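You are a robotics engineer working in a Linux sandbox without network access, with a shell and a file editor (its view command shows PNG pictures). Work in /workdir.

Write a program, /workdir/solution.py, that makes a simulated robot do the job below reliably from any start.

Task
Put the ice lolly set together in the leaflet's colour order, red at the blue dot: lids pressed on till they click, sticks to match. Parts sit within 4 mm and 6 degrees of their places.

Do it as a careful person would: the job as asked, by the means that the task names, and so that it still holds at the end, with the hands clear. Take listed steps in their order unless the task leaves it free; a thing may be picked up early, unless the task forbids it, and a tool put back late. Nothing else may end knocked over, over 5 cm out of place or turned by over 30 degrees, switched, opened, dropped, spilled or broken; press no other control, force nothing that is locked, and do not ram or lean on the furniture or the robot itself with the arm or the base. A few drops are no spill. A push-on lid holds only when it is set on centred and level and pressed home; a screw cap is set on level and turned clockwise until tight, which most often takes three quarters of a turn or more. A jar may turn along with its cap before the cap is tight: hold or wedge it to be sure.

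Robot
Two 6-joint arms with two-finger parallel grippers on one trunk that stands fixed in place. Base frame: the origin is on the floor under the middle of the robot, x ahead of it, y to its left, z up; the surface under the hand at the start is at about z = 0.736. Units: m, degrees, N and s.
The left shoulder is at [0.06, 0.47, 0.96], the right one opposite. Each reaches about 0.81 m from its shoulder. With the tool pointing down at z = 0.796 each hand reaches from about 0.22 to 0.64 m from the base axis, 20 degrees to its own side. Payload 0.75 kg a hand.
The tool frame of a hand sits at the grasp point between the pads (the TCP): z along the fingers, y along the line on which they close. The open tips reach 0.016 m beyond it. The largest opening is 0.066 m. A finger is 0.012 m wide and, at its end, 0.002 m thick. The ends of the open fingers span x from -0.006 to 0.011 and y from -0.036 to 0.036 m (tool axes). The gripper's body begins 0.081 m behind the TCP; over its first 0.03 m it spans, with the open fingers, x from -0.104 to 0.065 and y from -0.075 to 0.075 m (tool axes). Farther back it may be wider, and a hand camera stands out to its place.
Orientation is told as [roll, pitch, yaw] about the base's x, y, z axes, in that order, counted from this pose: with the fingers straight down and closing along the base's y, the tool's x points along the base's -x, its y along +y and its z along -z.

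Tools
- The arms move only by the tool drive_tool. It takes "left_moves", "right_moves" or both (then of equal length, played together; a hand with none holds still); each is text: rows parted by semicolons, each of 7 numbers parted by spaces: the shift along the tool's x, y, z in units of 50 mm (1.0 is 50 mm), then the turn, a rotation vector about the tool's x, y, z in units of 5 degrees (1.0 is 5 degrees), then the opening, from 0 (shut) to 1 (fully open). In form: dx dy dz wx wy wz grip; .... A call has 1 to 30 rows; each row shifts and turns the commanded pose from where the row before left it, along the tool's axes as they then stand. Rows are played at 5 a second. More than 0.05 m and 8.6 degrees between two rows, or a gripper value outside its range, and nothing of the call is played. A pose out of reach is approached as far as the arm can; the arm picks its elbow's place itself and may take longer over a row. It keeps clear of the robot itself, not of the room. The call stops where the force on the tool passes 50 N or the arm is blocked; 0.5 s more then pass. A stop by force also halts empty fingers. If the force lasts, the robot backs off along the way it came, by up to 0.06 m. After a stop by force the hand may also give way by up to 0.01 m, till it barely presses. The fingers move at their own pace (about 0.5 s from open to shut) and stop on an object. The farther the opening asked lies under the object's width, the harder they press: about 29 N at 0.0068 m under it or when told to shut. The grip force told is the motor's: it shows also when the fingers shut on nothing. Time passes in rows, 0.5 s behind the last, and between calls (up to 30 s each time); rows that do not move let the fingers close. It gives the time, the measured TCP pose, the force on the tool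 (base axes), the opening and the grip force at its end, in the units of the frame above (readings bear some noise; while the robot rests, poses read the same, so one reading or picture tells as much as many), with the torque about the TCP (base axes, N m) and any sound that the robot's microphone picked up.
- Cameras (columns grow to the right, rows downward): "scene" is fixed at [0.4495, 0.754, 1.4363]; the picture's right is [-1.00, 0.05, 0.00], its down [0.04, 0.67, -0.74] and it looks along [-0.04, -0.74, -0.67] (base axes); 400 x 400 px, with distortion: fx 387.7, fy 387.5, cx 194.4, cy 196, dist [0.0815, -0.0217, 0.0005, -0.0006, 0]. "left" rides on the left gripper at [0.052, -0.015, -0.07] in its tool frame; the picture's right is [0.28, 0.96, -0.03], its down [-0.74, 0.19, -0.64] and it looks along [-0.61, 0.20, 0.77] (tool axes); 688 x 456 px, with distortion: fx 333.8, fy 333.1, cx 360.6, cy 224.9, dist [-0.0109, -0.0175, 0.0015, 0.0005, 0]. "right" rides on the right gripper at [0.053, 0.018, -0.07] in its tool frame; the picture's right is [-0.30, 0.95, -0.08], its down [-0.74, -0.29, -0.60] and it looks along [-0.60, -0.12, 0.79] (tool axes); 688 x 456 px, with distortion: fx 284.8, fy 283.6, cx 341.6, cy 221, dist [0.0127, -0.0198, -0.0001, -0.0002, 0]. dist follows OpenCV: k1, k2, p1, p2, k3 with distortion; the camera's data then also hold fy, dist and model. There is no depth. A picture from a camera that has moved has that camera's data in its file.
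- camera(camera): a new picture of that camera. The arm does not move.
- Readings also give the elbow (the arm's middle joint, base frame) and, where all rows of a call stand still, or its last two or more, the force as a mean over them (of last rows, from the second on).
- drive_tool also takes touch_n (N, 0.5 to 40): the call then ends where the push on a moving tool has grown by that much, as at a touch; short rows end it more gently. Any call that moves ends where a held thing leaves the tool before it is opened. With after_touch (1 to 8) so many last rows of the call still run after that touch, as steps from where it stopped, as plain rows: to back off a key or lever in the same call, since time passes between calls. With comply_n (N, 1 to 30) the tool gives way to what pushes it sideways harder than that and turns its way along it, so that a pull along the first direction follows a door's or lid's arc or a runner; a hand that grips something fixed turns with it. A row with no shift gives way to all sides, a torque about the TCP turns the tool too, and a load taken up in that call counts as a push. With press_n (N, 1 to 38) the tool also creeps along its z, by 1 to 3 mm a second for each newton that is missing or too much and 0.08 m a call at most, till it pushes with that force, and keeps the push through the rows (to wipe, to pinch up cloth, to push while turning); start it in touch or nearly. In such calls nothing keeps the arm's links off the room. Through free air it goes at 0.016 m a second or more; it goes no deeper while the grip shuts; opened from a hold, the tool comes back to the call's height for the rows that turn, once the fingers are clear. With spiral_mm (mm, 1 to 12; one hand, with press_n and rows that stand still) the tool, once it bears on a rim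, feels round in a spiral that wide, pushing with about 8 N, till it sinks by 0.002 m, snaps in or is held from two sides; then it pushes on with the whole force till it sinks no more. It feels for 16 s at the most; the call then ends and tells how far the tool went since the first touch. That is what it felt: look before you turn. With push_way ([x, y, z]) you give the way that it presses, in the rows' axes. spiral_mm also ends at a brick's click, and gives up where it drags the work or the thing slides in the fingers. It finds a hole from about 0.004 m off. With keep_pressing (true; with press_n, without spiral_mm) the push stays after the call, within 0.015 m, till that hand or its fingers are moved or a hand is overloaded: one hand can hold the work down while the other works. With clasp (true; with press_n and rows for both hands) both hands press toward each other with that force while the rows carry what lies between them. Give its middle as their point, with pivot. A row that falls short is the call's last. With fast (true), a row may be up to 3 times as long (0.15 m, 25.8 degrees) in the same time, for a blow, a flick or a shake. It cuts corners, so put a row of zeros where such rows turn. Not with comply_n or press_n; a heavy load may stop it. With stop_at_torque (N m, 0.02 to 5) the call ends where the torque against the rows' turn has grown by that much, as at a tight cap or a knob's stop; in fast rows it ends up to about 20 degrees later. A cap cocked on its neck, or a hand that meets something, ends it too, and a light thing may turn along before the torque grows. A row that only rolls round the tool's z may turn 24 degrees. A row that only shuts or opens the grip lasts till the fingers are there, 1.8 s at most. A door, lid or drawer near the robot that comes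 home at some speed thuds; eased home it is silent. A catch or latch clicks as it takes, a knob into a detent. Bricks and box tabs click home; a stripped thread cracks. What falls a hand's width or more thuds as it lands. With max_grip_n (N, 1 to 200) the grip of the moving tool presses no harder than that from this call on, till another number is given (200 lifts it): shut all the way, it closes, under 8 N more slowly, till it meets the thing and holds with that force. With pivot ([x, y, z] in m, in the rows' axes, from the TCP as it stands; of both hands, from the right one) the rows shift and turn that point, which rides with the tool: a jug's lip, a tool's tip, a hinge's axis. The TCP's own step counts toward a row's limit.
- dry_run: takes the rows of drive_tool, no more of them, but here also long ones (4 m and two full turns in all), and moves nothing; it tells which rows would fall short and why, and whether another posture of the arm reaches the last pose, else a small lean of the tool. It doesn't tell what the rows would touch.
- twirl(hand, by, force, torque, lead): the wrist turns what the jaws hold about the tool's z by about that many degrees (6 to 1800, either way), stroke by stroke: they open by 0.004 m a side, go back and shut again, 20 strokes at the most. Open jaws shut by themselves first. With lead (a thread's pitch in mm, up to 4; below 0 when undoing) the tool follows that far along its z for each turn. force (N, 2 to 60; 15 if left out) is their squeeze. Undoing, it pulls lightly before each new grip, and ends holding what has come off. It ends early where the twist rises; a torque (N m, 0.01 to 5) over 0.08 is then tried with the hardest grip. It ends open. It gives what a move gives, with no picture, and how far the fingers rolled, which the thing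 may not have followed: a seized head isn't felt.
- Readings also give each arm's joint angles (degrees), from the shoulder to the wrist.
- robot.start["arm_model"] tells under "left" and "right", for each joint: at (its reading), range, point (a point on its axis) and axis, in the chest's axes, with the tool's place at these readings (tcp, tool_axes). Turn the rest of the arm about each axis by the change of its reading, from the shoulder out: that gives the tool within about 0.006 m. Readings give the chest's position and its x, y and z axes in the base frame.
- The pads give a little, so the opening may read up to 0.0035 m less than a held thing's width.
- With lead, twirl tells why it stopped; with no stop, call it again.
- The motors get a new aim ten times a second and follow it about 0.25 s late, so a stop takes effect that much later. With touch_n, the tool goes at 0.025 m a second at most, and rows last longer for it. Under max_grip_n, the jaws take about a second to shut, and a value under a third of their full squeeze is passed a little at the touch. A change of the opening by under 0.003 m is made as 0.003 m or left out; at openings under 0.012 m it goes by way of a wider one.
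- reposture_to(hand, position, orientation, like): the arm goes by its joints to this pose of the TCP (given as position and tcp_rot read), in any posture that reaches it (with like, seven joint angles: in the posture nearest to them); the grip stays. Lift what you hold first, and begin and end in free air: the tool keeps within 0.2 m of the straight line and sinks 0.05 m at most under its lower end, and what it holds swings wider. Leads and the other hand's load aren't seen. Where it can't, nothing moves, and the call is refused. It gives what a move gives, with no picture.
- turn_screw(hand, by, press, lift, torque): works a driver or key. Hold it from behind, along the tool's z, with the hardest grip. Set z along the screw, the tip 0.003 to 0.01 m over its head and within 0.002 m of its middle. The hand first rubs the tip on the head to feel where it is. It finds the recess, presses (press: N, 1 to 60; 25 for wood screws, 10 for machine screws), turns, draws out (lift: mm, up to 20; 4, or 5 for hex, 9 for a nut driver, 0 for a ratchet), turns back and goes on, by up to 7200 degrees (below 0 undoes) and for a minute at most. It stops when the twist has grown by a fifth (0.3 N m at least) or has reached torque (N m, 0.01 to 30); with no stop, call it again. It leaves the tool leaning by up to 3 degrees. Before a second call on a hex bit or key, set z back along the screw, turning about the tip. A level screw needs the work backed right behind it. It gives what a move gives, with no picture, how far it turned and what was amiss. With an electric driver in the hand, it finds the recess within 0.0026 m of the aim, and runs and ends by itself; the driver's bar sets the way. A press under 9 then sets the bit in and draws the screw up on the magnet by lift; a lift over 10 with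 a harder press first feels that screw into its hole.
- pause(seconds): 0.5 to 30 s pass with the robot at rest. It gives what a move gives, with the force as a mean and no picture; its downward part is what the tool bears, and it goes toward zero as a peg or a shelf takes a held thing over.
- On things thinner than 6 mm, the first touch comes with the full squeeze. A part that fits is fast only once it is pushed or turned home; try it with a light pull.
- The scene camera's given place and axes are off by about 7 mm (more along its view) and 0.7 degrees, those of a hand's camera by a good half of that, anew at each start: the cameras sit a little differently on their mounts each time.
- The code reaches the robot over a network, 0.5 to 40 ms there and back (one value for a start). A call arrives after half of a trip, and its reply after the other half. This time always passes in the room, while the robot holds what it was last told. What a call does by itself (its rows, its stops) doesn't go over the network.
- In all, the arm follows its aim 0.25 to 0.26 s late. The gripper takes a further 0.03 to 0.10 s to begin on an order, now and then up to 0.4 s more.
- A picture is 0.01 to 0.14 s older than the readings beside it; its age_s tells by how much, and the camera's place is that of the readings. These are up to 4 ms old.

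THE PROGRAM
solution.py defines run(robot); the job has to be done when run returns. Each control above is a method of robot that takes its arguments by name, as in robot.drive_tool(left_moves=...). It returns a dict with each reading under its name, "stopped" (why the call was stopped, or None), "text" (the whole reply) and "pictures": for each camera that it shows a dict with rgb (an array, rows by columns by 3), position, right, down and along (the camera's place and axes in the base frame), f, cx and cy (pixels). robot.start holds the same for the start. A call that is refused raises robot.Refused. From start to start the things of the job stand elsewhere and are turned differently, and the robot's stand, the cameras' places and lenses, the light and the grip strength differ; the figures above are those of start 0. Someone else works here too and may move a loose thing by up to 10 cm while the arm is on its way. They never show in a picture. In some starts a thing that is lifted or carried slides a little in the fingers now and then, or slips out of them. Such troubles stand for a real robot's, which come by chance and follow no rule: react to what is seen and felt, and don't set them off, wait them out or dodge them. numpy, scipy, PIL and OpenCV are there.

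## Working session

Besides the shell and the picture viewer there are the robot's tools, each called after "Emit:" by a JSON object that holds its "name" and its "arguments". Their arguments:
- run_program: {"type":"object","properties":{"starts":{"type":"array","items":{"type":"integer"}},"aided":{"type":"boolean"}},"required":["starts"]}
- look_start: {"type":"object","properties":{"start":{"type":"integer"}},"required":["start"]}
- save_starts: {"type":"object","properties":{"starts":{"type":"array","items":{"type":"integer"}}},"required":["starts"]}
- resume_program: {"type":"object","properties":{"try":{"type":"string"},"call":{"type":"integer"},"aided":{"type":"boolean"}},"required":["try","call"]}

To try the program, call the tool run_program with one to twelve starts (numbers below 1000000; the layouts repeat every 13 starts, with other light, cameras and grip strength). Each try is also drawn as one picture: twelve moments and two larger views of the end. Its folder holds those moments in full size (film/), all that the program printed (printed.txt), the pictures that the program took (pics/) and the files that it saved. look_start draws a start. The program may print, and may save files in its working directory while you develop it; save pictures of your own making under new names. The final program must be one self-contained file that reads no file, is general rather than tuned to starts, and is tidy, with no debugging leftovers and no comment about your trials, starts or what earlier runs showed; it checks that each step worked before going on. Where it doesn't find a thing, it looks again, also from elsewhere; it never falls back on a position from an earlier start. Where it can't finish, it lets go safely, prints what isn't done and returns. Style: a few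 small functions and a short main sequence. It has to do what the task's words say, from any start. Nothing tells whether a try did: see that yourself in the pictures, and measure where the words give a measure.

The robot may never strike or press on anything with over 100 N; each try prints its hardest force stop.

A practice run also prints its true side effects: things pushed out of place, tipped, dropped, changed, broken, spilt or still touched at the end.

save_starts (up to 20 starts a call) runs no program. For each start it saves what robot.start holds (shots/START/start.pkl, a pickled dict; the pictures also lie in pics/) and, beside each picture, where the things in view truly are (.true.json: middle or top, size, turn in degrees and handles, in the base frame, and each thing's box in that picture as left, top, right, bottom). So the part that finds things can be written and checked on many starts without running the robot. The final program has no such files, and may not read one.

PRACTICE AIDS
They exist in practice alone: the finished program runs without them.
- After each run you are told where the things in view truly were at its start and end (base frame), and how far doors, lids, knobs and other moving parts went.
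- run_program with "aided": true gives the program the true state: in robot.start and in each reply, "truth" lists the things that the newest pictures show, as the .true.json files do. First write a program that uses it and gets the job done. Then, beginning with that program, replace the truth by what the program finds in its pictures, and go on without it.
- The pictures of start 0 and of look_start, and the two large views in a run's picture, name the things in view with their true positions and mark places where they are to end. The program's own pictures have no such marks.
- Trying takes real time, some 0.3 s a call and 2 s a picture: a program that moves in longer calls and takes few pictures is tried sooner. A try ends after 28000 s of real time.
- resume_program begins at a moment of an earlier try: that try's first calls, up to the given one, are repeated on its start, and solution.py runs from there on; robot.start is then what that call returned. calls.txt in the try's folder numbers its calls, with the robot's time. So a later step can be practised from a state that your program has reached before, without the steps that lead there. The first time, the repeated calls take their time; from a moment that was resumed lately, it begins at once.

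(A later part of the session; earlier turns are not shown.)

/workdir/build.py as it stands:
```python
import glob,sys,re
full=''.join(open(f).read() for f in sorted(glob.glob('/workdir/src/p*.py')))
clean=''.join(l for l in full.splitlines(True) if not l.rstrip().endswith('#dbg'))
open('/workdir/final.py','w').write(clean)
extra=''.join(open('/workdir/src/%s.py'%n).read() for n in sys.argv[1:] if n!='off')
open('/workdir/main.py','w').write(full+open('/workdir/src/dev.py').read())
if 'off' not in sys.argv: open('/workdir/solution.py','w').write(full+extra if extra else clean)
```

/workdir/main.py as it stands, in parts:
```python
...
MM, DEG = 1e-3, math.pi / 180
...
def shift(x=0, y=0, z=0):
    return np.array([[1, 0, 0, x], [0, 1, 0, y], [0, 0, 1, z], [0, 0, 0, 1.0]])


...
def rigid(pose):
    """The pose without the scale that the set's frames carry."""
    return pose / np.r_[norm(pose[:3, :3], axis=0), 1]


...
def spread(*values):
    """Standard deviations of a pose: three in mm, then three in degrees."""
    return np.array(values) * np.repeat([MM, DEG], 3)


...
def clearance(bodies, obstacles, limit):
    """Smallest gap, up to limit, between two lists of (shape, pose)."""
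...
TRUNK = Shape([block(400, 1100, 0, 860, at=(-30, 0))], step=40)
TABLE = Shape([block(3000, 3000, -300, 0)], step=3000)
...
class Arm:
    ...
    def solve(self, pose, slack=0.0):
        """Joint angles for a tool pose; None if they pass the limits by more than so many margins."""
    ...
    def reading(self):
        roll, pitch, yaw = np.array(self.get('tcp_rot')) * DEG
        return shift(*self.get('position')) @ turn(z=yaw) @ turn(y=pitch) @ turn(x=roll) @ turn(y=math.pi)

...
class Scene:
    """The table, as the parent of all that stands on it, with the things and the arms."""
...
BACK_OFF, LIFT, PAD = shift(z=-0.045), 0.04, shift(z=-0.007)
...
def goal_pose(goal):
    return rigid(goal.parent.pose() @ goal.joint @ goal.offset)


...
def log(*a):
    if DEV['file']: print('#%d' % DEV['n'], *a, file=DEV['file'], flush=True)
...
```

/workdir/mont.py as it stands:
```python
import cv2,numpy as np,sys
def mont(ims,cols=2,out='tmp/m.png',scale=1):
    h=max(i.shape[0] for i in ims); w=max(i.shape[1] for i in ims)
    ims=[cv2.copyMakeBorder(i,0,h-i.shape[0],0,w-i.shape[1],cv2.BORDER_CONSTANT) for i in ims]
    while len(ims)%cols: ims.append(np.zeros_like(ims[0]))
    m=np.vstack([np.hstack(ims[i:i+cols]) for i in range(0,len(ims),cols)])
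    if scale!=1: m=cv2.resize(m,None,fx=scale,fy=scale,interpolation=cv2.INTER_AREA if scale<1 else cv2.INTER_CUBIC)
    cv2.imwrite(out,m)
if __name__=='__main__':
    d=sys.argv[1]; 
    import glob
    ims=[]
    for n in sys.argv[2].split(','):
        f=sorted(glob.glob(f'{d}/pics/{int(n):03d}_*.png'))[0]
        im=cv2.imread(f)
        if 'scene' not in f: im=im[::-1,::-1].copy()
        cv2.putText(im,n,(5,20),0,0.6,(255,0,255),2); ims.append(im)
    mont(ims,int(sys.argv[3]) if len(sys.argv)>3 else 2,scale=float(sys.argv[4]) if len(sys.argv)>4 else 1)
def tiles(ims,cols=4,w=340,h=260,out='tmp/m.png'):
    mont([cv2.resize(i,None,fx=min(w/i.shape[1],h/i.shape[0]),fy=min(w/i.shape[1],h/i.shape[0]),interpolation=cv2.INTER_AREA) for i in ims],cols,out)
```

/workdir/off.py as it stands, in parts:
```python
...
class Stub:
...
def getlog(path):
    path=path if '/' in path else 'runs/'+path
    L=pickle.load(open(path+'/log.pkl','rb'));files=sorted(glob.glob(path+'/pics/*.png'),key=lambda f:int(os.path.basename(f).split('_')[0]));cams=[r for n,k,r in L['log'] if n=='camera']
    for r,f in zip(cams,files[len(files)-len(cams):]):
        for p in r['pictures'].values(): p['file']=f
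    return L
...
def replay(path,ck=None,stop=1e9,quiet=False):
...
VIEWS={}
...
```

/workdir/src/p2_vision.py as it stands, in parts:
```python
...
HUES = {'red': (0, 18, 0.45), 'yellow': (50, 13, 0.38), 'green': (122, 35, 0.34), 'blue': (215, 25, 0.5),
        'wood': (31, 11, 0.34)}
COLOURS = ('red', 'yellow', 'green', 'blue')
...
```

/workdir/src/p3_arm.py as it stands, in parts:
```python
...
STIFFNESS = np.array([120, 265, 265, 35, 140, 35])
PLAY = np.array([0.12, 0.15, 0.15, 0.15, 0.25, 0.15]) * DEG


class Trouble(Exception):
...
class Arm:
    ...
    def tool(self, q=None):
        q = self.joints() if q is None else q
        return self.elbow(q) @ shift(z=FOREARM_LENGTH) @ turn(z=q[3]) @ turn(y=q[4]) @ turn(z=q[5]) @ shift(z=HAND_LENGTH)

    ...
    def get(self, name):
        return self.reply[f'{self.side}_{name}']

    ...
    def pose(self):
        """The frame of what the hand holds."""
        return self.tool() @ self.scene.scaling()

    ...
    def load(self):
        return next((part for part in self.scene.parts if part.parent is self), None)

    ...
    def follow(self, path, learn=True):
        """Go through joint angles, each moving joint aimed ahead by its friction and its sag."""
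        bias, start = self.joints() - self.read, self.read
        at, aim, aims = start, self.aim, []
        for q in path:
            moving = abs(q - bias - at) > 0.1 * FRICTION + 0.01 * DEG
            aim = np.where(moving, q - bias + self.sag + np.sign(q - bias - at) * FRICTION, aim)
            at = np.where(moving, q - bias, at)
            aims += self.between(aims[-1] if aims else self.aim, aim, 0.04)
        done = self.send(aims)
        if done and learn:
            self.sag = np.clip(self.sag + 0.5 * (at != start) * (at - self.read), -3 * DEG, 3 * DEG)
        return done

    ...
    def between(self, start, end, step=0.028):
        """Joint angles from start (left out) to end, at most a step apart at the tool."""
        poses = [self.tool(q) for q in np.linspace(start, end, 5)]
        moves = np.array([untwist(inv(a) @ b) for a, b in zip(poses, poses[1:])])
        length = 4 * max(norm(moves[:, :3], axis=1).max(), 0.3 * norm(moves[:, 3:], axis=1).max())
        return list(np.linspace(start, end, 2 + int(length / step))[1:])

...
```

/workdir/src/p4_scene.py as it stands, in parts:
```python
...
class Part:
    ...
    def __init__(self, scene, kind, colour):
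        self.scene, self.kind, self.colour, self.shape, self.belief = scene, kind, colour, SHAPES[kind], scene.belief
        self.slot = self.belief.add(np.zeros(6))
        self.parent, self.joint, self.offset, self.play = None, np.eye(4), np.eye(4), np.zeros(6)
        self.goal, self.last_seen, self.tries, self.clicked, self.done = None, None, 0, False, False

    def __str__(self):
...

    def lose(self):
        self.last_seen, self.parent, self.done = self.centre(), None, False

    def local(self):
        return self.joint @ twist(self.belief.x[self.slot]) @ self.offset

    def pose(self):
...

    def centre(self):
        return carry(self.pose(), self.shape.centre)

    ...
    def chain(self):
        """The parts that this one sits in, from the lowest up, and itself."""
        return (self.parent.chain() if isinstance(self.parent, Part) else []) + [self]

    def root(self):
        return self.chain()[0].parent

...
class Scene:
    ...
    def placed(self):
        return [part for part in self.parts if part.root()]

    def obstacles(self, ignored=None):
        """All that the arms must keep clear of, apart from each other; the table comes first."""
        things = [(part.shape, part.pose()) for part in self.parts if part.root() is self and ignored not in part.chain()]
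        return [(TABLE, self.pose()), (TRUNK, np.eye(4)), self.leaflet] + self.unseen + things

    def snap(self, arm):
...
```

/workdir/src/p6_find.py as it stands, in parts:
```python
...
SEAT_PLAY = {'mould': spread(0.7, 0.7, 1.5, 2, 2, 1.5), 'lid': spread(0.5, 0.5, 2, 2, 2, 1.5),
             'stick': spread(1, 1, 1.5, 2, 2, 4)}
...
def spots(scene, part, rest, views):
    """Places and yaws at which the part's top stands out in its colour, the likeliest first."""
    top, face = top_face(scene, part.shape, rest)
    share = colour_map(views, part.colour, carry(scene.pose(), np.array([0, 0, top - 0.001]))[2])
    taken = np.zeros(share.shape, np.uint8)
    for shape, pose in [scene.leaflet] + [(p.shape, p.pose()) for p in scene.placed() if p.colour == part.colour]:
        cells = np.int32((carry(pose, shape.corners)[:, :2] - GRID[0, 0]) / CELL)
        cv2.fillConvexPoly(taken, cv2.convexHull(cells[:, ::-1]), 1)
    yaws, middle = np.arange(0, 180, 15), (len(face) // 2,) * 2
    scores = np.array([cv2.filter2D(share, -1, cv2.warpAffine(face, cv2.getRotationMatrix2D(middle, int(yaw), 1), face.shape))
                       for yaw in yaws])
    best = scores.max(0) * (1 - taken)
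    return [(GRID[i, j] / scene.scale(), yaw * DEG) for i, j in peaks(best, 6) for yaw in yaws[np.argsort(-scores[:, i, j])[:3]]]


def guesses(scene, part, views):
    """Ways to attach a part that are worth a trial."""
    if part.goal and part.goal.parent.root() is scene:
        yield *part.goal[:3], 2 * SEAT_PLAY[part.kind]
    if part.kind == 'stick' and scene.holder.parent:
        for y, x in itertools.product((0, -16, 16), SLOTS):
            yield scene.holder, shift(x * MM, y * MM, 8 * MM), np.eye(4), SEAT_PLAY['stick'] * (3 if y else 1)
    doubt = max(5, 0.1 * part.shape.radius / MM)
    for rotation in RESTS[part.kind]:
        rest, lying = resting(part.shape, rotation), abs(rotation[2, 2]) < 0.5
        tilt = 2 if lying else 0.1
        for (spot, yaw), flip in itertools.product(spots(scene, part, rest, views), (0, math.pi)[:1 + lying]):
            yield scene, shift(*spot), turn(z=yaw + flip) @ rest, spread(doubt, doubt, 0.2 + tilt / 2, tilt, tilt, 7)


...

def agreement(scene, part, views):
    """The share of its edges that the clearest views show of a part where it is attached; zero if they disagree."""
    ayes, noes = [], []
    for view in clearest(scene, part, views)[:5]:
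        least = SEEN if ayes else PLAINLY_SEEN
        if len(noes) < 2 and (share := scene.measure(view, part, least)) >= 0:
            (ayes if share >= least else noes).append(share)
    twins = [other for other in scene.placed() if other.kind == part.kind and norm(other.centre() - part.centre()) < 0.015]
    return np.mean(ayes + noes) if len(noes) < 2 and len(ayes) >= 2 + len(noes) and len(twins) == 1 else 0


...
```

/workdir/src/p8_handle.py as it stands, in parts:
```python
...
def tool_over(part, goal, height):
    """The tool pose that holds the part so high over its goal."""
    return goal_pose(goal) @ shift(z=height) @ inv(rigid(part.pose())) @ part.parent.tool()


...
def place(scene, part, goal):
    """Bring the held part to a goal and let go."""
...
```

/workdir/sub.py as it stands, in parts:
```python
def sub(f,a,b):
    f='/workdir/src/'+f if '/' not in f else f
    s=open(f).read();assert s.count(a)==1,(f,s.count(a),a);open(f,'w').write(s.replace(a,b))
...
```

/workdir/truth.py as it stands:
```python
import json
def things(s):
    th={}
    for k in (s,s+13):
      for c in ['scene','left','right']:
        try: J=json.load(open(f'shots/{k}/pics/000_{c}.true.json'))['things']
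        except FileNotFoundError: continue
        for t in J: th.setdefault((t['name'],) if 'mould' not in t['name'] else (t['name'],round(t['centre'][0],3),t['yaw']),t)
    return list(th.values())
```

View /workdir/tmp/m.png

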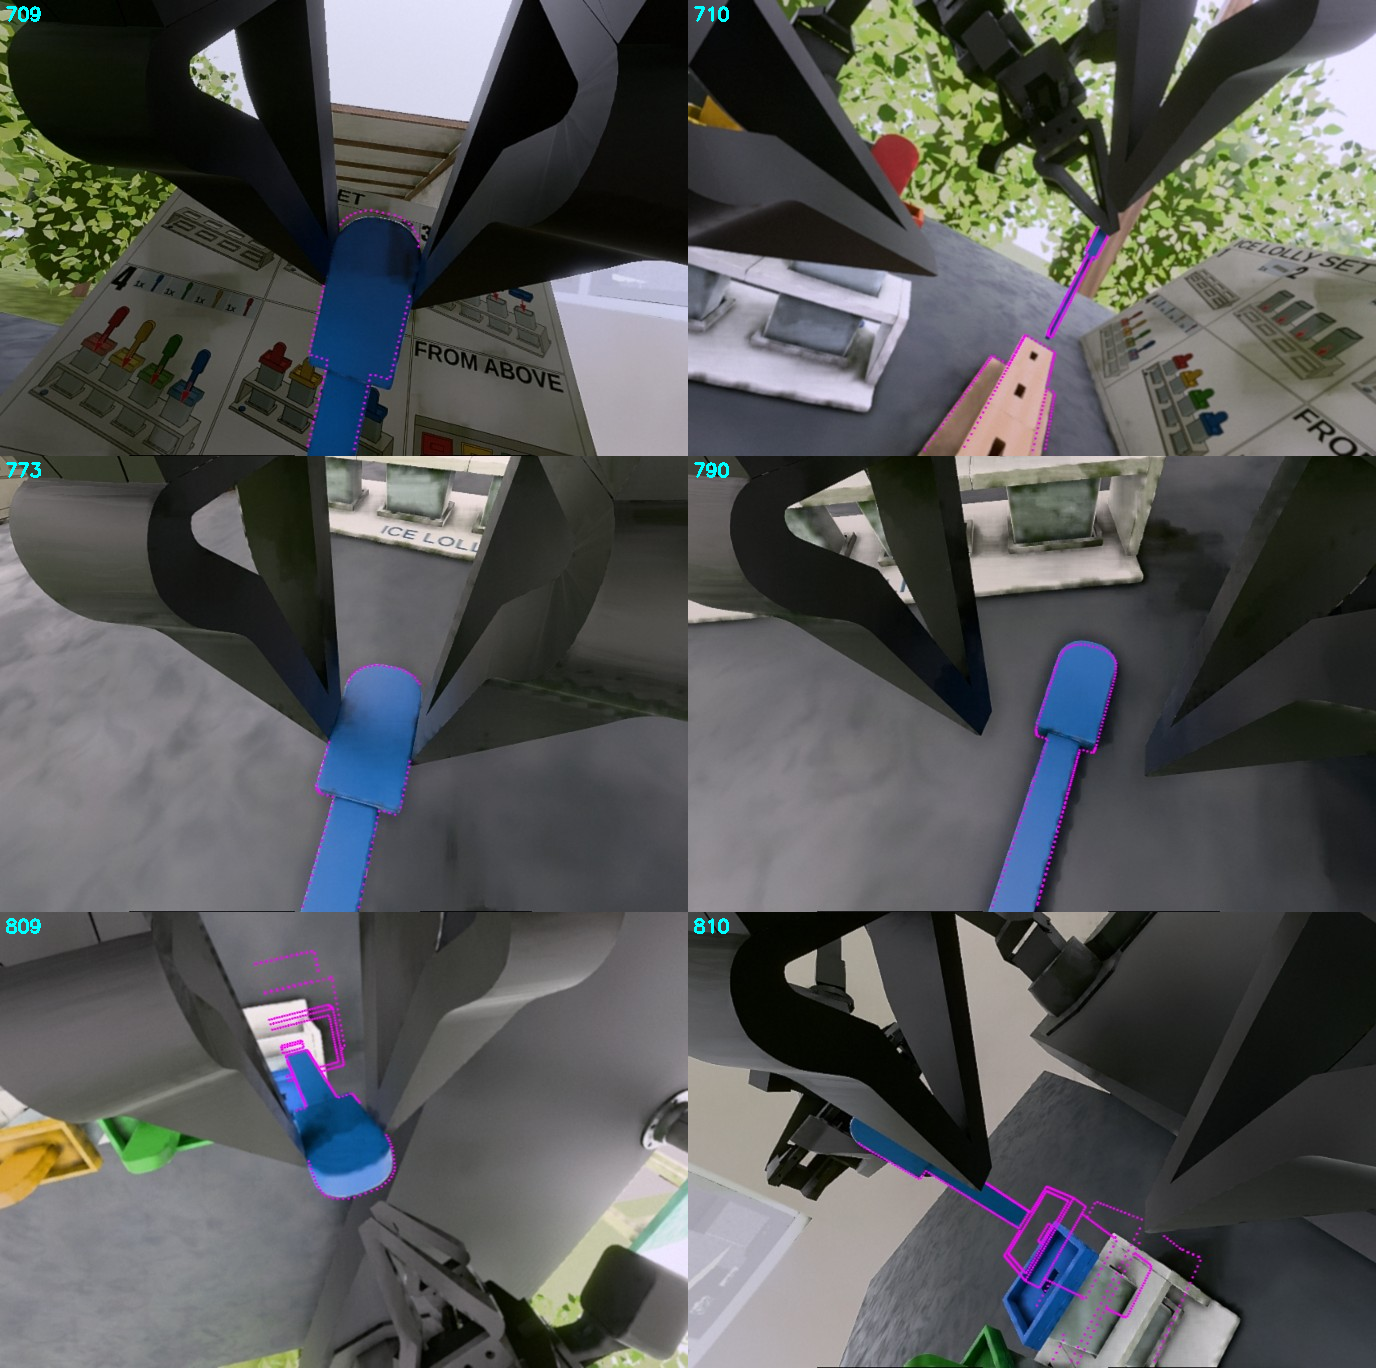

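```bash
cd /workdir && cat > t23.py <<'E'
from off import *
L=getlog('019_start132');scene=Scene(Stub(L['start']))
for j in L['start']['arm_model']['left']['joints'] if 'joints' in L['start']['arm_model']['left'] else [L['start']['arm_model']['left']]: print(j)
a=scene.arms[0]
for i in list(range(720,724))+list(range(731,752))+list(range(762,776))+[788,789]:
    n,k,r=L['log'][i-1]
    if 'left_moves' in k:
        a.reply=r;print(i,k['left_moves'].count(';')+1,r['left_joint angles'],a.solve(a.reading(),np.inf)/DEG,r['left_position'],r['left_elbow'])
print(L['log'][745][2]['text'])
E
python3 t23.py
```

```text
{'at': [51.63, 14.89, 0.0, 79.44, 0.07, 86.59, 51.28], 'range': [[-175.0, 175.0], [-104.0, 70.0], [0.0, 0.0], [2.0, 178.0], [-175.0, 175.0], [-105.0, 126.0], [-175.0, 175.0]], 'point': [[0.06, 0.47, -0.048], [0.06, 0.47, 0.0], [0.06, 0.47, 0.0], [0.1436, 0.3644, 0.2746], [0.2674, 0.2081, 0.2595], [0.3292, 0.1299, 0.252], [0.3281, 0.1311, 0.1472]], 'axis': [[0.0, 0.0, -1.0], [0.7841, 0.6207, 0.0], [0.0, 0.0, 0.0], [0.7841, 0.6207, 0.0], [-0.6189, 0.7818, 0.0755], [0.784, 0.6207, -0.0012], [0.011, -0.0118, 0.9999]], 'slides': [False, False, False, False, False, False, False], 'tcp': [0.3271, 0.1322, 0.0523], 'tool_axes': [[-0.9999, 0.0052, 0.0102], [0.0053, 0.9999, 0.0118], [-0.0102, 0.0118, -0.9999]]}
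721 30 [62.4, 25.1, 0.0, 101.5, -29.5, 59.6, -40.2] [-62.34  25.13 101.46  29.45  59.63  40.26] [0.3271, 0.1428, 0.8468] [0.1441, 0.3091, 1.2059]
722 4 [62.5, 38.7, 0.0, 101.5, -29.6, 59.7, -40.4] [-62.50  38.67 101.43  29.56  59.73  40.38] [0.309, 0.1759, 0.7534] [0.1681, 0.262, 1.157]
723 1 [62.2, 38.2, 0.0, 102.1, -29.5, 58.7, -41.2] [-62.23  38.27 101.98  29.37  58.72  41.18] [0.3094, 0.176, 0.7532] [0.1681, 0.2639, 1.159]
731 1 [62.1, 37.7, 0.0, 102.8, -29.5, 57.6, -41.0] [-62.13  37.69 102.79  29.39  57.63  40.99] [0.309, 0.1762, 0.7536] [0.1679, 0.266, 1.1611]
732 3 [62.1, 37.7, 0.0, 102.8, -29.5, 57.7, -41.0] [-62.13  37.69 102.79  29.39  57.63  40.99] [0.309, 0.1762, 0.7536] [0.1679, 0.266, 1.1611]
733 4 [62.7, 37.2, 0.0, 104.6, -29.3, 59.0, -42.4] [-62.66  37.22 104.57  29.28  58.94  42.37] [0.3001, 0.1878, 0.7539] [0.1649, 0.267, 1.1631]
734 5 [63.0, 36.8, 0.0, 106.5, -29.3, 60.3, -43.3] [-62.98  36.70 106.58  29.29  60.18  43.32] [0.2921, 0.2015, 0.7545] [0.1631, 0.2671, 1.1649]
735 4 [62.8, 36.4, 0.0, 108.5, -29.1, 61.8, -44.6] [-62.82  36.42 108.54  29.06  61.77  44.66] [0.2852, 0.2185, 0.7548] [0.1631, 0.2691, 1.1658]
736 5 [62.3, 36.0, 0.0, 111.0, -29.0, 63.1, -45.0] [-62.32  36.05 110.93  28.98  63.16  44.99] [0.2789, 0.2386, 0.7554] [0.164, 0.271, 1.168]
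742 16 [60.1, 38.8, 0.0, 101.9, -29.6, 60.4, -39.4] [-60.02  38.74 101.87  29.57  60.41  39.44] [0.3193, 0.192, 0.7528] [0.177, 0.2669, 1.1569]
743 1 [60.5, 38.7, 0.0, 102.2, -30.6, 60.3, -39.8] [-60.50  38.65 102.26  30.50  60.22  39.89] [0.3186, 0.1916, 0.7531] [0.1748, 0.2659, 1.157]
744 3 [60.4, 38.7, 0.0, 102.2, -30.3, 60.3, -39.8] [-60.41  38.65 102.20  30.31  60.26  39.84] [0.3187, 0.1917, 0.7531] [0.1749, 0.267, 1.1569]
745 5 [60.5, 38.4, 0.0, 102.9, -29.1, 61.4, -41.0] [-60.53  38.38 102.97  29.08  61.28  40.97] [0.3116, 0.1978, 0.7534] [0.1751, 0.267, 1.1578]
746 5 [60.6, 38.1, 0.0, 103.8, -27.8, 62.7, -42.3] [-60.62  38.14 103.73  27.76  62.72  42.26] [0.3039, 0.2053, 0.7542] [0.174, 0.2681, 1.1589]
747 4 [60.6, 37.8, 0.0, 104.7, -26.3, 64.0, -43.4] [-60.59  37.84 104.73  26.28  63.99  43.31] [0.2956, 0.2138, 0.7548] [0.1731, 0.2688, 1.1599]
748 5 [60.6, 37.6, 0.0, 105.8, -24.7, 65.4, -44.4] [-60.60  37.57 105.82  24.68  65.37  44.36] [0.2862, 0.223, 0.7555] [0.1731, 0.269, 1.161]
749 15 [47.3, 40.8, 0.0, 95.6, 2.0, 72.4, -5.4] [-47.32  40.73  95.67  -2.02  72.38   5.34] [0.2935, 0.2069, 0.7563] [0.223, 0.2929, 1.148]
750 1 [47.3, 40.1, 0.0, 96.5, 2.0, 71.7, -5.2] [-47.32  40.08  96.55  -2.01  71.63   5.12] [0.2926, 0.208, 0.7573] [0.2221, 0.2952, 1.1511]
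751 3 [47.3, 40.1, 0.0, 96.2, 2.0, 72.0, -5.1] [-47.28  40.15  96.20  -1.97  72.01   5.13] [0.2935, 0.2075, 0.7582] [0.2219, 0.2939, 1.151]
763 30 [47.8, -2.7, 0.0, 115.3, 0.6, 52.8, -12.2] [-47.81  -2.69 115.34  -0.59  52.73  12.16] [0.3091, 0.1928, 0.9537] [0.091, 0.436, 1.2619]
764 8 [45.6, 21.2, 0.0, 116.4, 3.0, 49.9, -5.4] [-45.55  21.20 116.45  -3.08  49.84   5.42] [0.2924, 0.2214, 0.7986] [0.1751, 0.353, 1.2182]
765 3 [45.5, 21.3, 0.0, 116.4, 3.2, 49.9, -5.7] [-45.52  21.31 116.46  -3.17  49.84   5.70] [0.2921, 0.2216, 0.7979] [0.1751, 0.353, 1.2182]
767 1 [45.8, 22.0, 0.0, 116.0, 3.2, 49.0, -5.0] [-45.74  21.97 116.01  -3.26  49.00   4.98] [0.2941, 0.2175, 0.795] [0.1769, 0.3502, 1.2161]
768 3 [46.2, 23.7, 0.0, 116.6, 2.5, 46.6, -4.7] [-46.26  23.70 116.64  -2.42  46.48   4.59] [0.2927, 0.218, 0.7816] [0.1811, 0.343, 1.2109]
770 5 [46.5, 27.2, 0.0, 117.2, 2.0, 42.5, -4.5] [-46.51  27.18 117.26  -1.99  42.46   4.44] [0.291, 0.2197, 0.7574] [0.1911, 0.3319, 1.2]
771 3 [46.5, 27.2, 0.0, 117.3, 2.1, 42.3, -4.6] [-46.45  27.21 117.32  -2.13  42.28   4.71] [0.2911, 0.2197, 0.757] [0.1911, 0.3319, 1.2]
772 6 [46.5, 21.0, 0.0, 117.1, 2.2, 48.6, -4.9] [-46.49  21.01 117.07  -2.15  48.55   4.81] [0.2904, 0.2191, 0.7972] [0.1722, 0.352, 1.2192]
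774 21 [61.8, 34.8, 0.0, 99.4, -1.5, 51.0, -24.5] [-61.80  34.83  99.36   1.49  51.03  24.55] [0.2607, 0.1042, 0.7643] [0.164, 0.276, 1.172]
775 1 [60.5, 31.7, 0.0, 105.8, -1.5, 47.5, -25.8] [-60.46  31.67 105.87   1.43  47.43  25.78] [0.2572, 0.1295, 0.7638] [0.1631, 0.2892, 1.1839]
788 3 [59.7, 31.7, 0.0, 106.4, -0.5, 46.4, -27.8] [-59.73  31.62 106.52   0.48  46.32  27.77] [0.259, 0.1315, 0.7617] [0.165, 0.2901, 1.1841]
789 6 [57.6, 29.2, 0.0, 107.0, -0.1, 53.8, -28.2] [-57.65  29.23 107.05   0.06  53.68  28.15] [0.2588, 0.1565, 0.7792] [0.1661, 0.3018, 1.193]
t: 1009.1
left_position: [0.3039, 0.2053, 0.7542]
left_tcp_rot: [-6.0, 31.7, -122.9]
left_force: [4.0, -7.6, 0.4]
left_ft_torque: [-0.17, -0.11, -0.12]
left_width: 0.0238
left_finger_force: 33.4
left_joint angles: [60.6, 38.1, 0.0, 103.8, -27.8, 62.7, -42.3]
left_elbow: [0.174, 0.2681, 1.1589]
right_position: [0.5734, 0.0108, 0.9715]
right_tcp_rot: [-48.9, -28.0, 141.7]
right_force: [2.5, 2.2, 0.8]
right_ft_torque: [-0.07, 0.05, 0.05]
right_width: 0.0637
right_finger_force: 0.1
right_joint angles: [34.7, 50.9, 0.0, 42.2, 43.3, 48.6, -112.1]
right_elbow: [0.2819, -0.316, 1.103]
left joints allow a turn about the tool's z of: [30.0, -210.0]
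chest position: [-0.0, -0.0003, 0.9601]
chest axes: [[1.0, 0.0, 0.0], [0.0, 1.0, 0.0001], [0.0, -0.0001, 1.0]]
stops so far: 2, the hardest at 71 N
```

```bash
cd /workdir && for s in 138 151 145; do echo == $s; grep -n -B14 -A8 "TROUBLE" runs/019_start$s/log.txt | cut -c1-170; done; cat > t24.py <<'E'
from off import *
scene,F=replay('019_start132',694,711,quiet=True)
v=VIEWS[710]
hsv=cv2.cvtColor(np.float32(v.rgb),cv2.COLOR_RGB2HSV)
for x,y in ((1020-688,420),(975-688,420),(1035-688,370)): print(v.rgb[455-y,687-x],hsv[455-y,687-x])
E
python3 t24.py
```

```text
== 138
497-#468  misfit [-0.14  0.31  2.06 -0.74 -0.30  0.53] True
498-#468    trim [-0.09 -0.33 -2.06] 0.19
499-#468  pre [-0.14  0.31  2.06 -0.74 -0.30  0.53]
500-#471   pic 470 r stand:0.91/0/178 stand:0.91/0/179 mould:- mould:- lid:0.93/0/241 lid:0.93/0/241
501-#471   pic 471 l stand:0.69/0/163 stand:0.69/2/163 mould:- mould:- lid:0.94/2/199 lid:0.92/3/199
502-#471  misfit [-0.24  0.05 -4.57 -1.15 -0.45  0.56] True
503-#471  PECK 0 -4.6
504-#472  press 4 [-4.5, -5.2, 1.8] [ 0.16 -0.82  2.24 -0.28 -1.57  0.18] [0.4316, -0.0242, 0.85]
505-#473  press 8 [2.2, 2.4, 10.2] [ 0.14 -0.37  2.48 -0.21 -1.30  0.25] [0.4322, -0.0237, 0.8493]
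506-#474  press 12 [0.1, 0.2, 10.0] [ 0.15 -0.01  3.01 -0.25 -1.54  0.25] [0.4322, -0.0238, 0.8493]
507-#475  press 16 [-2.0, -2.3, 13.7] [ 0.13  0.53  3.13 -0.19 -1.44  0.24] [0.4323, -0.024, 0.8489]
508-#476  press 20 [-3.4, -4.6, 17.6] [ 0.11  0.90  3.63 -0.14 -1.74  0.21] [0.4321, -0.0244, 0.8487]
509-#477   TEXT ['heard: snap']
510-#477  press 24 [-2.9, -3.8, 20.8] [ 0.12  1.72  3.12 -0.18 -1.19  0.13] [0.432, -0.0247, 0.8479]
511:#479 TROUBLE the right arm cannot reach there
512-#486 CHECKPOINT cpu 83 [124.94 170.00] [706.41 316.00]
513-#486 MOVE yellow stick re+44 0
514-#490   pic 490 r holder:1.00/0/55 holder:1.00/0/55 stick:1.00/0/132 stick:0.98/0/136
515-#490    settle [4.92 0.05 5.04] [-0.33  0.40 -1.62  0.00  0.00 -0.00]
516-#491    settle [ 2.74 -2.35  0.35] [-0.32  0.17 -0.42  0.00  0.00 -0.00]
517-#492    settle [ 0.84 -1.85 -1.24] [-0.15  0.09  0.00  0.00  0.00 -0.00]
518-#494   pic 494 r holder:1.00/0/42 holder:1.00/0/42 stick:0.98/0/132 stick:0.97/0/132
519-#494    settle [0.46 0.39 0.45] [ 0.08  0.67 -1.48  0.00  1.24  0.00]
== 151
480-#459  pre [ 0.36 -2.77 -3.61 -1.80  0.60 -0.91]
481-#462   pic 461 r stand:0.91/2/185 stand:0.91/1/183 mould:- mould:- lid:0.96/0/236 lid:0.96/0/236
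482-#462   pic 462 l stand:0.80/2/250 stand:0.81/4/255 mould:- mould:- lid:0.88/4/204 lid:0.88/6/204
483-#462  misfit [ 0.61 -3.03 -3.15 -2.00  0.66 -0.68] True
484-#462  PECK 1 -3.1
485-#463  press 4 [5.6, 6.7, 6.1] [-0.25 -0.57  0.84 -0.42 -0.09  0.18] [0.4305, -0.0261, 0.8481]
486-#464  press 8 [-2.9, -2.4, 4.3] [-0.22  0.33  0.35 -0.68  0.16  0.16] [0.4299, -0.0271, 0.8483]
487-#465  press 12 [-2.8, -3.2, 7.8] [-0.28  0.52  1.14 -0.74 -0.35 -0.04] [0.4297, -0.0274, 0.8479]
488-#466  press 16 [3.5, 3.6, 14.1] [-0.37  1.12  1.16 -0.78 -0.14  0.08] [0.4296, -0.0273, 0.8475]
489-#467  press 20 [1.6, 2.8, 16.9] [-0.34  1.68  1.25 -1.03  0.05  0.12] [0.4299, -0.0273, 0.8472]
490-#468  press 24 [-2.2, -0.2, 19.9] [-0.43  2.02  1.81 -0.98 -0.30  0.08] [0.4297, -0.0277, 0.847]
491-#469  press 28 [1.0, 2.9, 23.6] [-0.44  2.51  2.02 -1.23 -0.15  0.09] [0.4299, -0.0274, 0.8466]
492-#470   TEXT ['heard: snap']
493-#470  press 32 [-4.2, -1.1, 23.8] [-0.54  2.99  2.19 -1.18  0.05  0.08] [0.4301, -0.0272, 0.8457]
494:#472 TROUBLE the right arm cannot reach there
495-#477 CHECKPOINT cpu 94 [110.14 152.00] [648.96 325.00]
496-#477 MOVE yellow stick re+44 0
497-#481   pic 481 r holder:0.97/1/96 holder:0.97/0/97 stick:0.95/2/132 stick:0.93/1/132
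498-#481    settle [1.37 2.50 1.25] [ 0.05  0.39 -0.86 -0.00 -0.00 -0.00]
499-#482    settle [-0.04 -0.21 -2.21] [-0.01  0.18  0.05 -0.00 -0.00 -0.00]
500-#484   pic 484 r holder:0.98/0/90 holder:0.99/0/91 stick:0.93/4/132 stick:0.96/4/121
501-#484    settle [1.42 0.92 1.39] [ 0.13  0.67 -1.38 -0.00  0.88  0.84]
502-#485    settle [1.14 1.59 1.03] [ 0.11  0.45 -0.88 -0.00  0.00 -0.00]
== 145
239-#258   TEXT ['heard: snap']
240-#258  press 8 [-1.2, 0.0, 6.3] [-0.25 -0.16  1.90 -0.50 -0.45 -0.69] [0.4306, 0.059, 0.8465]
241-#263   pic 262 r stand:0.87/3/160 stand:0.87/0/160 mould:- mould:- lid:0.87/0/168 lid:0.86/0/168
242-#263   pic 263 l stand:0.81/10/220 stand:0.82/1/222 mould:- mould:- lid:0.94/20/308 lid:0.94/20/308
243-#263  JUDGE white mould [ 0.11 -1.37  0.38 -1.19  0.51 -0.29] True
244-#263  JUDGE yellow lid [ 0.05  0.15  0.10  1.22 -0.48  0.51] True
245-#263 CHECKPOINT cpu 46 [62.81 93.00] [397.09 170.00]
246-#263 MOVE red lid rs+44 0
247-#267   pic 267 r lid:0.93/1/279 lid:0.93/0/279
248-#267    settle [1.87 0.43 1.42] [ 0.07  0.14 -0.32 -0.00  0.00  0.00]
249-#268    settle [ 1.01 -0.90  0.33] [ 0.04  0.13  0.05 -1.18  0.00  1.14]
250-#269    settle [ 1.01 -0.90  0.33] [ 0.04  0.13  0.05 -1.18  0.00  1.14]
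251-#270    settle [-1.00 -0.25 -0.68] [ 0.06 -0.04  0.25 -0.00  0.00 -0.00]
252-#272   pic 272 r lid:0.04/7/257 lid:0.25/16/302
253:#272 TROUBLE the red lid is not where it was
254-#280 CHECKPOINT cpu 47 [64.05 95.00] [416.65 185.00]
255-#280 SEARCH red lid 0.12
256-#290  found red lid on table [ 612.66 -294.74  746.35] [-0.00 -0.00  1.00] 0.94
257-#290 MOVE red lid rs+44 0
258-#294   pic 294 r lid:0.98/0/279 lid:0.98/0/277
259-#294    settle [-5.07 -0.59 -4.05] [ 0.10 -0.15  0.82  0.00 -0.00 -0.00]
260-#295    settle [-1.51  0.66 -0.11] [ 0.09 -0.21  0.38  0.00 -0.00  0.00]
261-#297   pic 297 r lid:0.90/0/253 lid:0.90/0/253
blue stick: the wood holder is not to be seen
ENDED End(711)
[209 168 154] [ 15.27   0.26 209.00]
[146 113  94] [ 21.92   0.36 146.00]
[215 177 167] [ 12.50   0.22 215.00]
```

```bash
cd /workdir && cat > t25.py <<'E'
import cv2,glob,numpy as np
np.set_printoptions(precision=3,suppress=True)
for run in sorted(glob.glob('runs/019_*')):
  for side in ('left','right'):
    A,B=[],[]
    for f in glob.glob(run+'/pics/*%s.png'%side)[::2]:
        rgb=cv2.imread(f)[:,:,::-1]
        p=cv2.resize(rgb,None,fx=.2,fy=.2,interpolation=cv2.INTER_AREA).reshape(-1,3)
        g=p[(p.min(1)>.6*p.max(1))&(p.min(1)>20)&(p.max(1)<250)]
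        A.append(g.mean()/g.mean(0));B.append(np.median(g.mean(1)[:,None]/g,0))
    A,B=np.array(A),np.array(B)
    print(run[-3:],side[0],A.mean(0),abs(A-np.median(A,0)).max(0),'|',B.mean(0),abs(B-np.median(B,0)).max(0))
E
python3 t25.py; cat > t24.py <<'E'
from off import *
L=getlog('019_start138');scene=Scene(Stub(L['start']));a=scene.arms[1]
a.reply=L['log'][478][2];print(a.solve(a.reading(),np.inf)/DEG,a.solve(a.reading()@BACK_OFF,np.inf)/DEG)
E
python3 t24.py; grep -h "MOVE" runs/019_start138/log.txt; cat sub.py
```

```text
132 l [1.034 0.977 0.991] [0.05  0.019 0.057] | [1.042 0.981 0.986] [0.065 0.029 0.099]
132 r [0.964 0.96  1.086] [0.024 0.025 0.039] | [0.972 0.968 1.066] [0.022 0.024 0.039]
134 l [0.992 0.984 1.025] [0.036 0.02  0.053] | [1.004 0.992 1.008] [0.023 0.036 0.064]
134 r [1.013 0.943 1.051] [0.028 0.013 0.041] | [1.023 0.95  1.028] [0.033 0.018 0.055]
138 l [1.025 0.977 1.   ] [0.042 0.014 0.051] | [1.034 0.982 0.994] [0.055 0.023 0.077]
138 r [1.102 0.929 0.985] [0.034 0.039 0.039] | [1.128 0.94  0.957] [0.047 0.026 0.049]
141 l [1.001 0.988 1.013] [0.054 0.047 0.093] | [1.013 0.993 1.005] [0.051 0.034 0.089]
141 r [1.069 0.924 1.02 ] [0.045 0.029 0.068] | [1.108 0.923 0.991] [0.054 0.023 0.049]
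142 l [0.989 0.995 1.017] [0.047 0.024 0.083] | [0.998 1.004 1.   ] [0.051 0.036 0.109]
142 r [1.013 0.969 1.02 ] [0.025 0.029 0.049] | [1.034 0.983 0.985] [0.029 0.013 0.028]
145 l [1.001 0.935 1.075] [0.031 0.015 0.049] | [1.008 0.94  1.059] [0.045 0.017 0.077]
145 r [0.937 0.971 1.108] [0.017 0.04  0.046] | [0.947 0.983 1.088] [0.017 0.018 0.052]
147 l [1.015 1.002 0.984] [0.032 0.038 0.04 ] | [1.03  1.011 0.966] [0.039 0.019 0.057]
147 r [0.995 0.969 1.038] [0.026 0.018 0.027] | [1.007 0.977 1.015] [0.04  0.006 0.025]
151 l [0.992 0.966 1.046] [0.028 0.01  0.039] | [0.997 0.972 1.034] [0.038 0.011 0.064]
151 r [0.933 0.983 1.098] [0.022 0.022 0.036] | [0.935 0.996 1.086] [0.02  0.013 0.041]
[ 49.93  59.93  32.86   0.67  89.99 -88.50] [ 49.88  63.87  16.45   0.69 102.46 -88.41]
#64 MOVE white mould ls+12 0
#107 MOVE white mould ls+4 0
#172 MOVE white mould ls+4 0
#247 MOVE white mould ls+4 0
#296 MOVE yellow lid re+36 0
#348 MOVE red lid re+20 0
#391 MOVE green lid rs+28 0
#440 MOVE blue lid rs+4 0
#486 MOVE yellow stick re+44 0
#568 MOVE red stick le+36 0
#617 MOVE green stick le+28 0
#678 MOVE blue stick le+44 0
#714 MOVE blue stick ls+44 0
def sub(f,a,b):
    f='/workdir/src/'+f if '/' not in f else f
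    s=open(f).read();assert s.count(a)==1,(f,s.count(a),a);open(f,'w').write(s.replace(a,b))
def between(f,a,b,new):
    f='/workdir/src/'+f;s=open(f).read();i=s.index(a);j=s.index(b,i+1) if b else len(s);open(f,'w').write(s[:i]+new+s[j:])
```

```bash
cd /workdir && cp -r src tmp/src_019 && cat > e1.py <<'E'
from sub import *
sub('p2_vision.py',"'wood': (31, 11, 0.34)}","'wood': (27, 16, 0.3)}")
sub('p3_arm.py',"""        if done and learn:
""","""        if done and learn and norm(self.get('force')) < TOUCH:
""")
sub('p3_arm.py',"""PLAY = np.array([0.12, 0.15, 0.15, 0.15, 0.25, 0.15]) * DEG
""","""PLAY = np.array([0.12, 0.15, 0.15, 0.15, 0.25, 0.15]) * DEG
TOUCH = 20
""")
sub('p4_scene.py',"""        self.goal, self.last_seen, self.tries, self.clicked, self.done = None, None, 0, False, False
""","""        self.goal, self.last_seen, self.traces, self.tries, self.clicked, self.done = None, None, [], 0, False, False
""")
between('p4_scene.py',"    def lose(self):","    def local",'''    def lose(self):
        """Give up the part's place. Till it is found again, the arms keep clear of where it stood with all in it."""
        self.traces = [part.body() for part in self.scene.parts if self in part.chain() and self.root() is self.scene]
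        self.last_seen, self.parent, self.done = self.pose(), None, False

''')
sub('p4_scene.py',"""    def centre(self):""","""    def body(self):
        return self.shape, self.pose()

    def centre(self):""")
sub('p4_scene.py',"""        things = [(part.shape, part.pose()) for part in self.parts if part.root() is self and ignored not in part.chain()]
        return [(TABLE, self.pose()), (TRUNK, np.eye(4)), self.leaflet] + self.unseen + things
""","""        parts = [part for part in self.parts if ignored not in part.chain()]
        things = [part.body() for part in parts if part.root() is self]
        traces = [body for part in parts if not part.parent for body in part.traces]
        return [(TABLE, self.pose()), (TRUNK, np.eye(4)), self.leaflet] + self.unseen + things + traces
""")
sub('p6_find.py',"[(p.shape, p.pose()) for p in scene.placed() if p.colour == part.colour]","[other.body() for other in scene.placed() if other.colour == part.colour]")
sub('p6_find.py',"""    doubt = max(5, 0.1 * part.shape.radius / MM)
    for rotation""","""    doubt = max(5, 0.1 * part.shape.radius / MM)
    if part.kind not in SEAT_PLAY and part.last_seen is not None:
        for x, y in itertools.product((0, -0.02, 0.02), repeat=2):
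            yield scene, inv(scene.pose()) @ part.last_seen @ shift(x, y), np.eye(4), spread(doubt, doubt, 0.2, 0.1, 0.1, 5)
    for rotation""")
sub('p6_find.py',"""    twins = [other for other in scene.placed() if other.kind == part.kind and norm(other.centre() - part.centre()) < 0.015]
    return np.mean(ayes + noes) if len(noes) < 2 and len(ayes) >= 2 + len(noes) and len(twins) == 1 else 0
""","""    return np.mean(ayes + noes) if len(noes) < 2 and len(ayes) >= 2 + len(noes) and has_room(scene, part) else 0
""")
sub('p6_find.py',"""def agreement(""",'''def has_room(scene, part):
    """Whether nothing else is known to be where the part is taken to be."""
    twins = [other for other in scene.placed() if other.kind == part.kind and norm(other.centre() - part.centre()) < 0.015]
    others = [scene.leaflet] * bool(scene.order) + [other.body() for other in scene.placed() if part not in other.chain()]
    return len(twins) == 1 and (part.parent is not scene or clearance([part.body()], others, 0) > -0.007)


def agreement(''')
sub('p8_handle.py',"""    return goal_pose(goal) @ shift(z=height) @ inv(rigid(part.pose())) @ part.parent.tool()""",
"""    up = rigid(goal.parent.pose())[:3, 2]
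    return shift(*height * up) @ goal_pose(goal) @ inv(rigid(part.pose())) @ part.parent.tool()""")
E
python3 e1.py; python3 - <<'E'
import pickle,glob,numpy as np
# force readings at the end of long free-air moves
F=[]
for f in glob.glob('/workdir/runs/01[679]_*/log.pkl'):
    L=pickle.load(open(f,'rb'))['log'];G=[]
    for n,k,r in L:
        if n=='drive_tool':
            s=[x for x in k if x.endswith('moves')][0][:-6]
            if k[s+'_moves'].count(';')>12 and r[s+'_position'][2]>.9: G.append(np.linalg.norm(r[s+'_force']))
    print(f.split('/')[-2][-3:],np.round(np.percentile(G,[50,90,100])),end='; ')
E
```

```text
105 [4. 6. 8.]; 147 [5. 8. 9.]; 125 [4. 7. 9.]; 127 [ 4.  7. 10.]; 121 [ 4.  7. 10.]; 141 [4. 7. 9.]; 122 [ 4.  7. 11.]; 145 [4. 7. 9.]; 142 [4. 7. 9.]; 126 [ 4.  6. 10.]; 151 [4. 6. 8.]; 119 [4. 7. 9.]; 132 [4. 7. 9.]; 110 [ 4.  7. 11.]; 128 [4. 6. 8.]; Traceback (most recent call last):
  File "<stdin>", line 8, in <module>
IndexError: list index out of range
```

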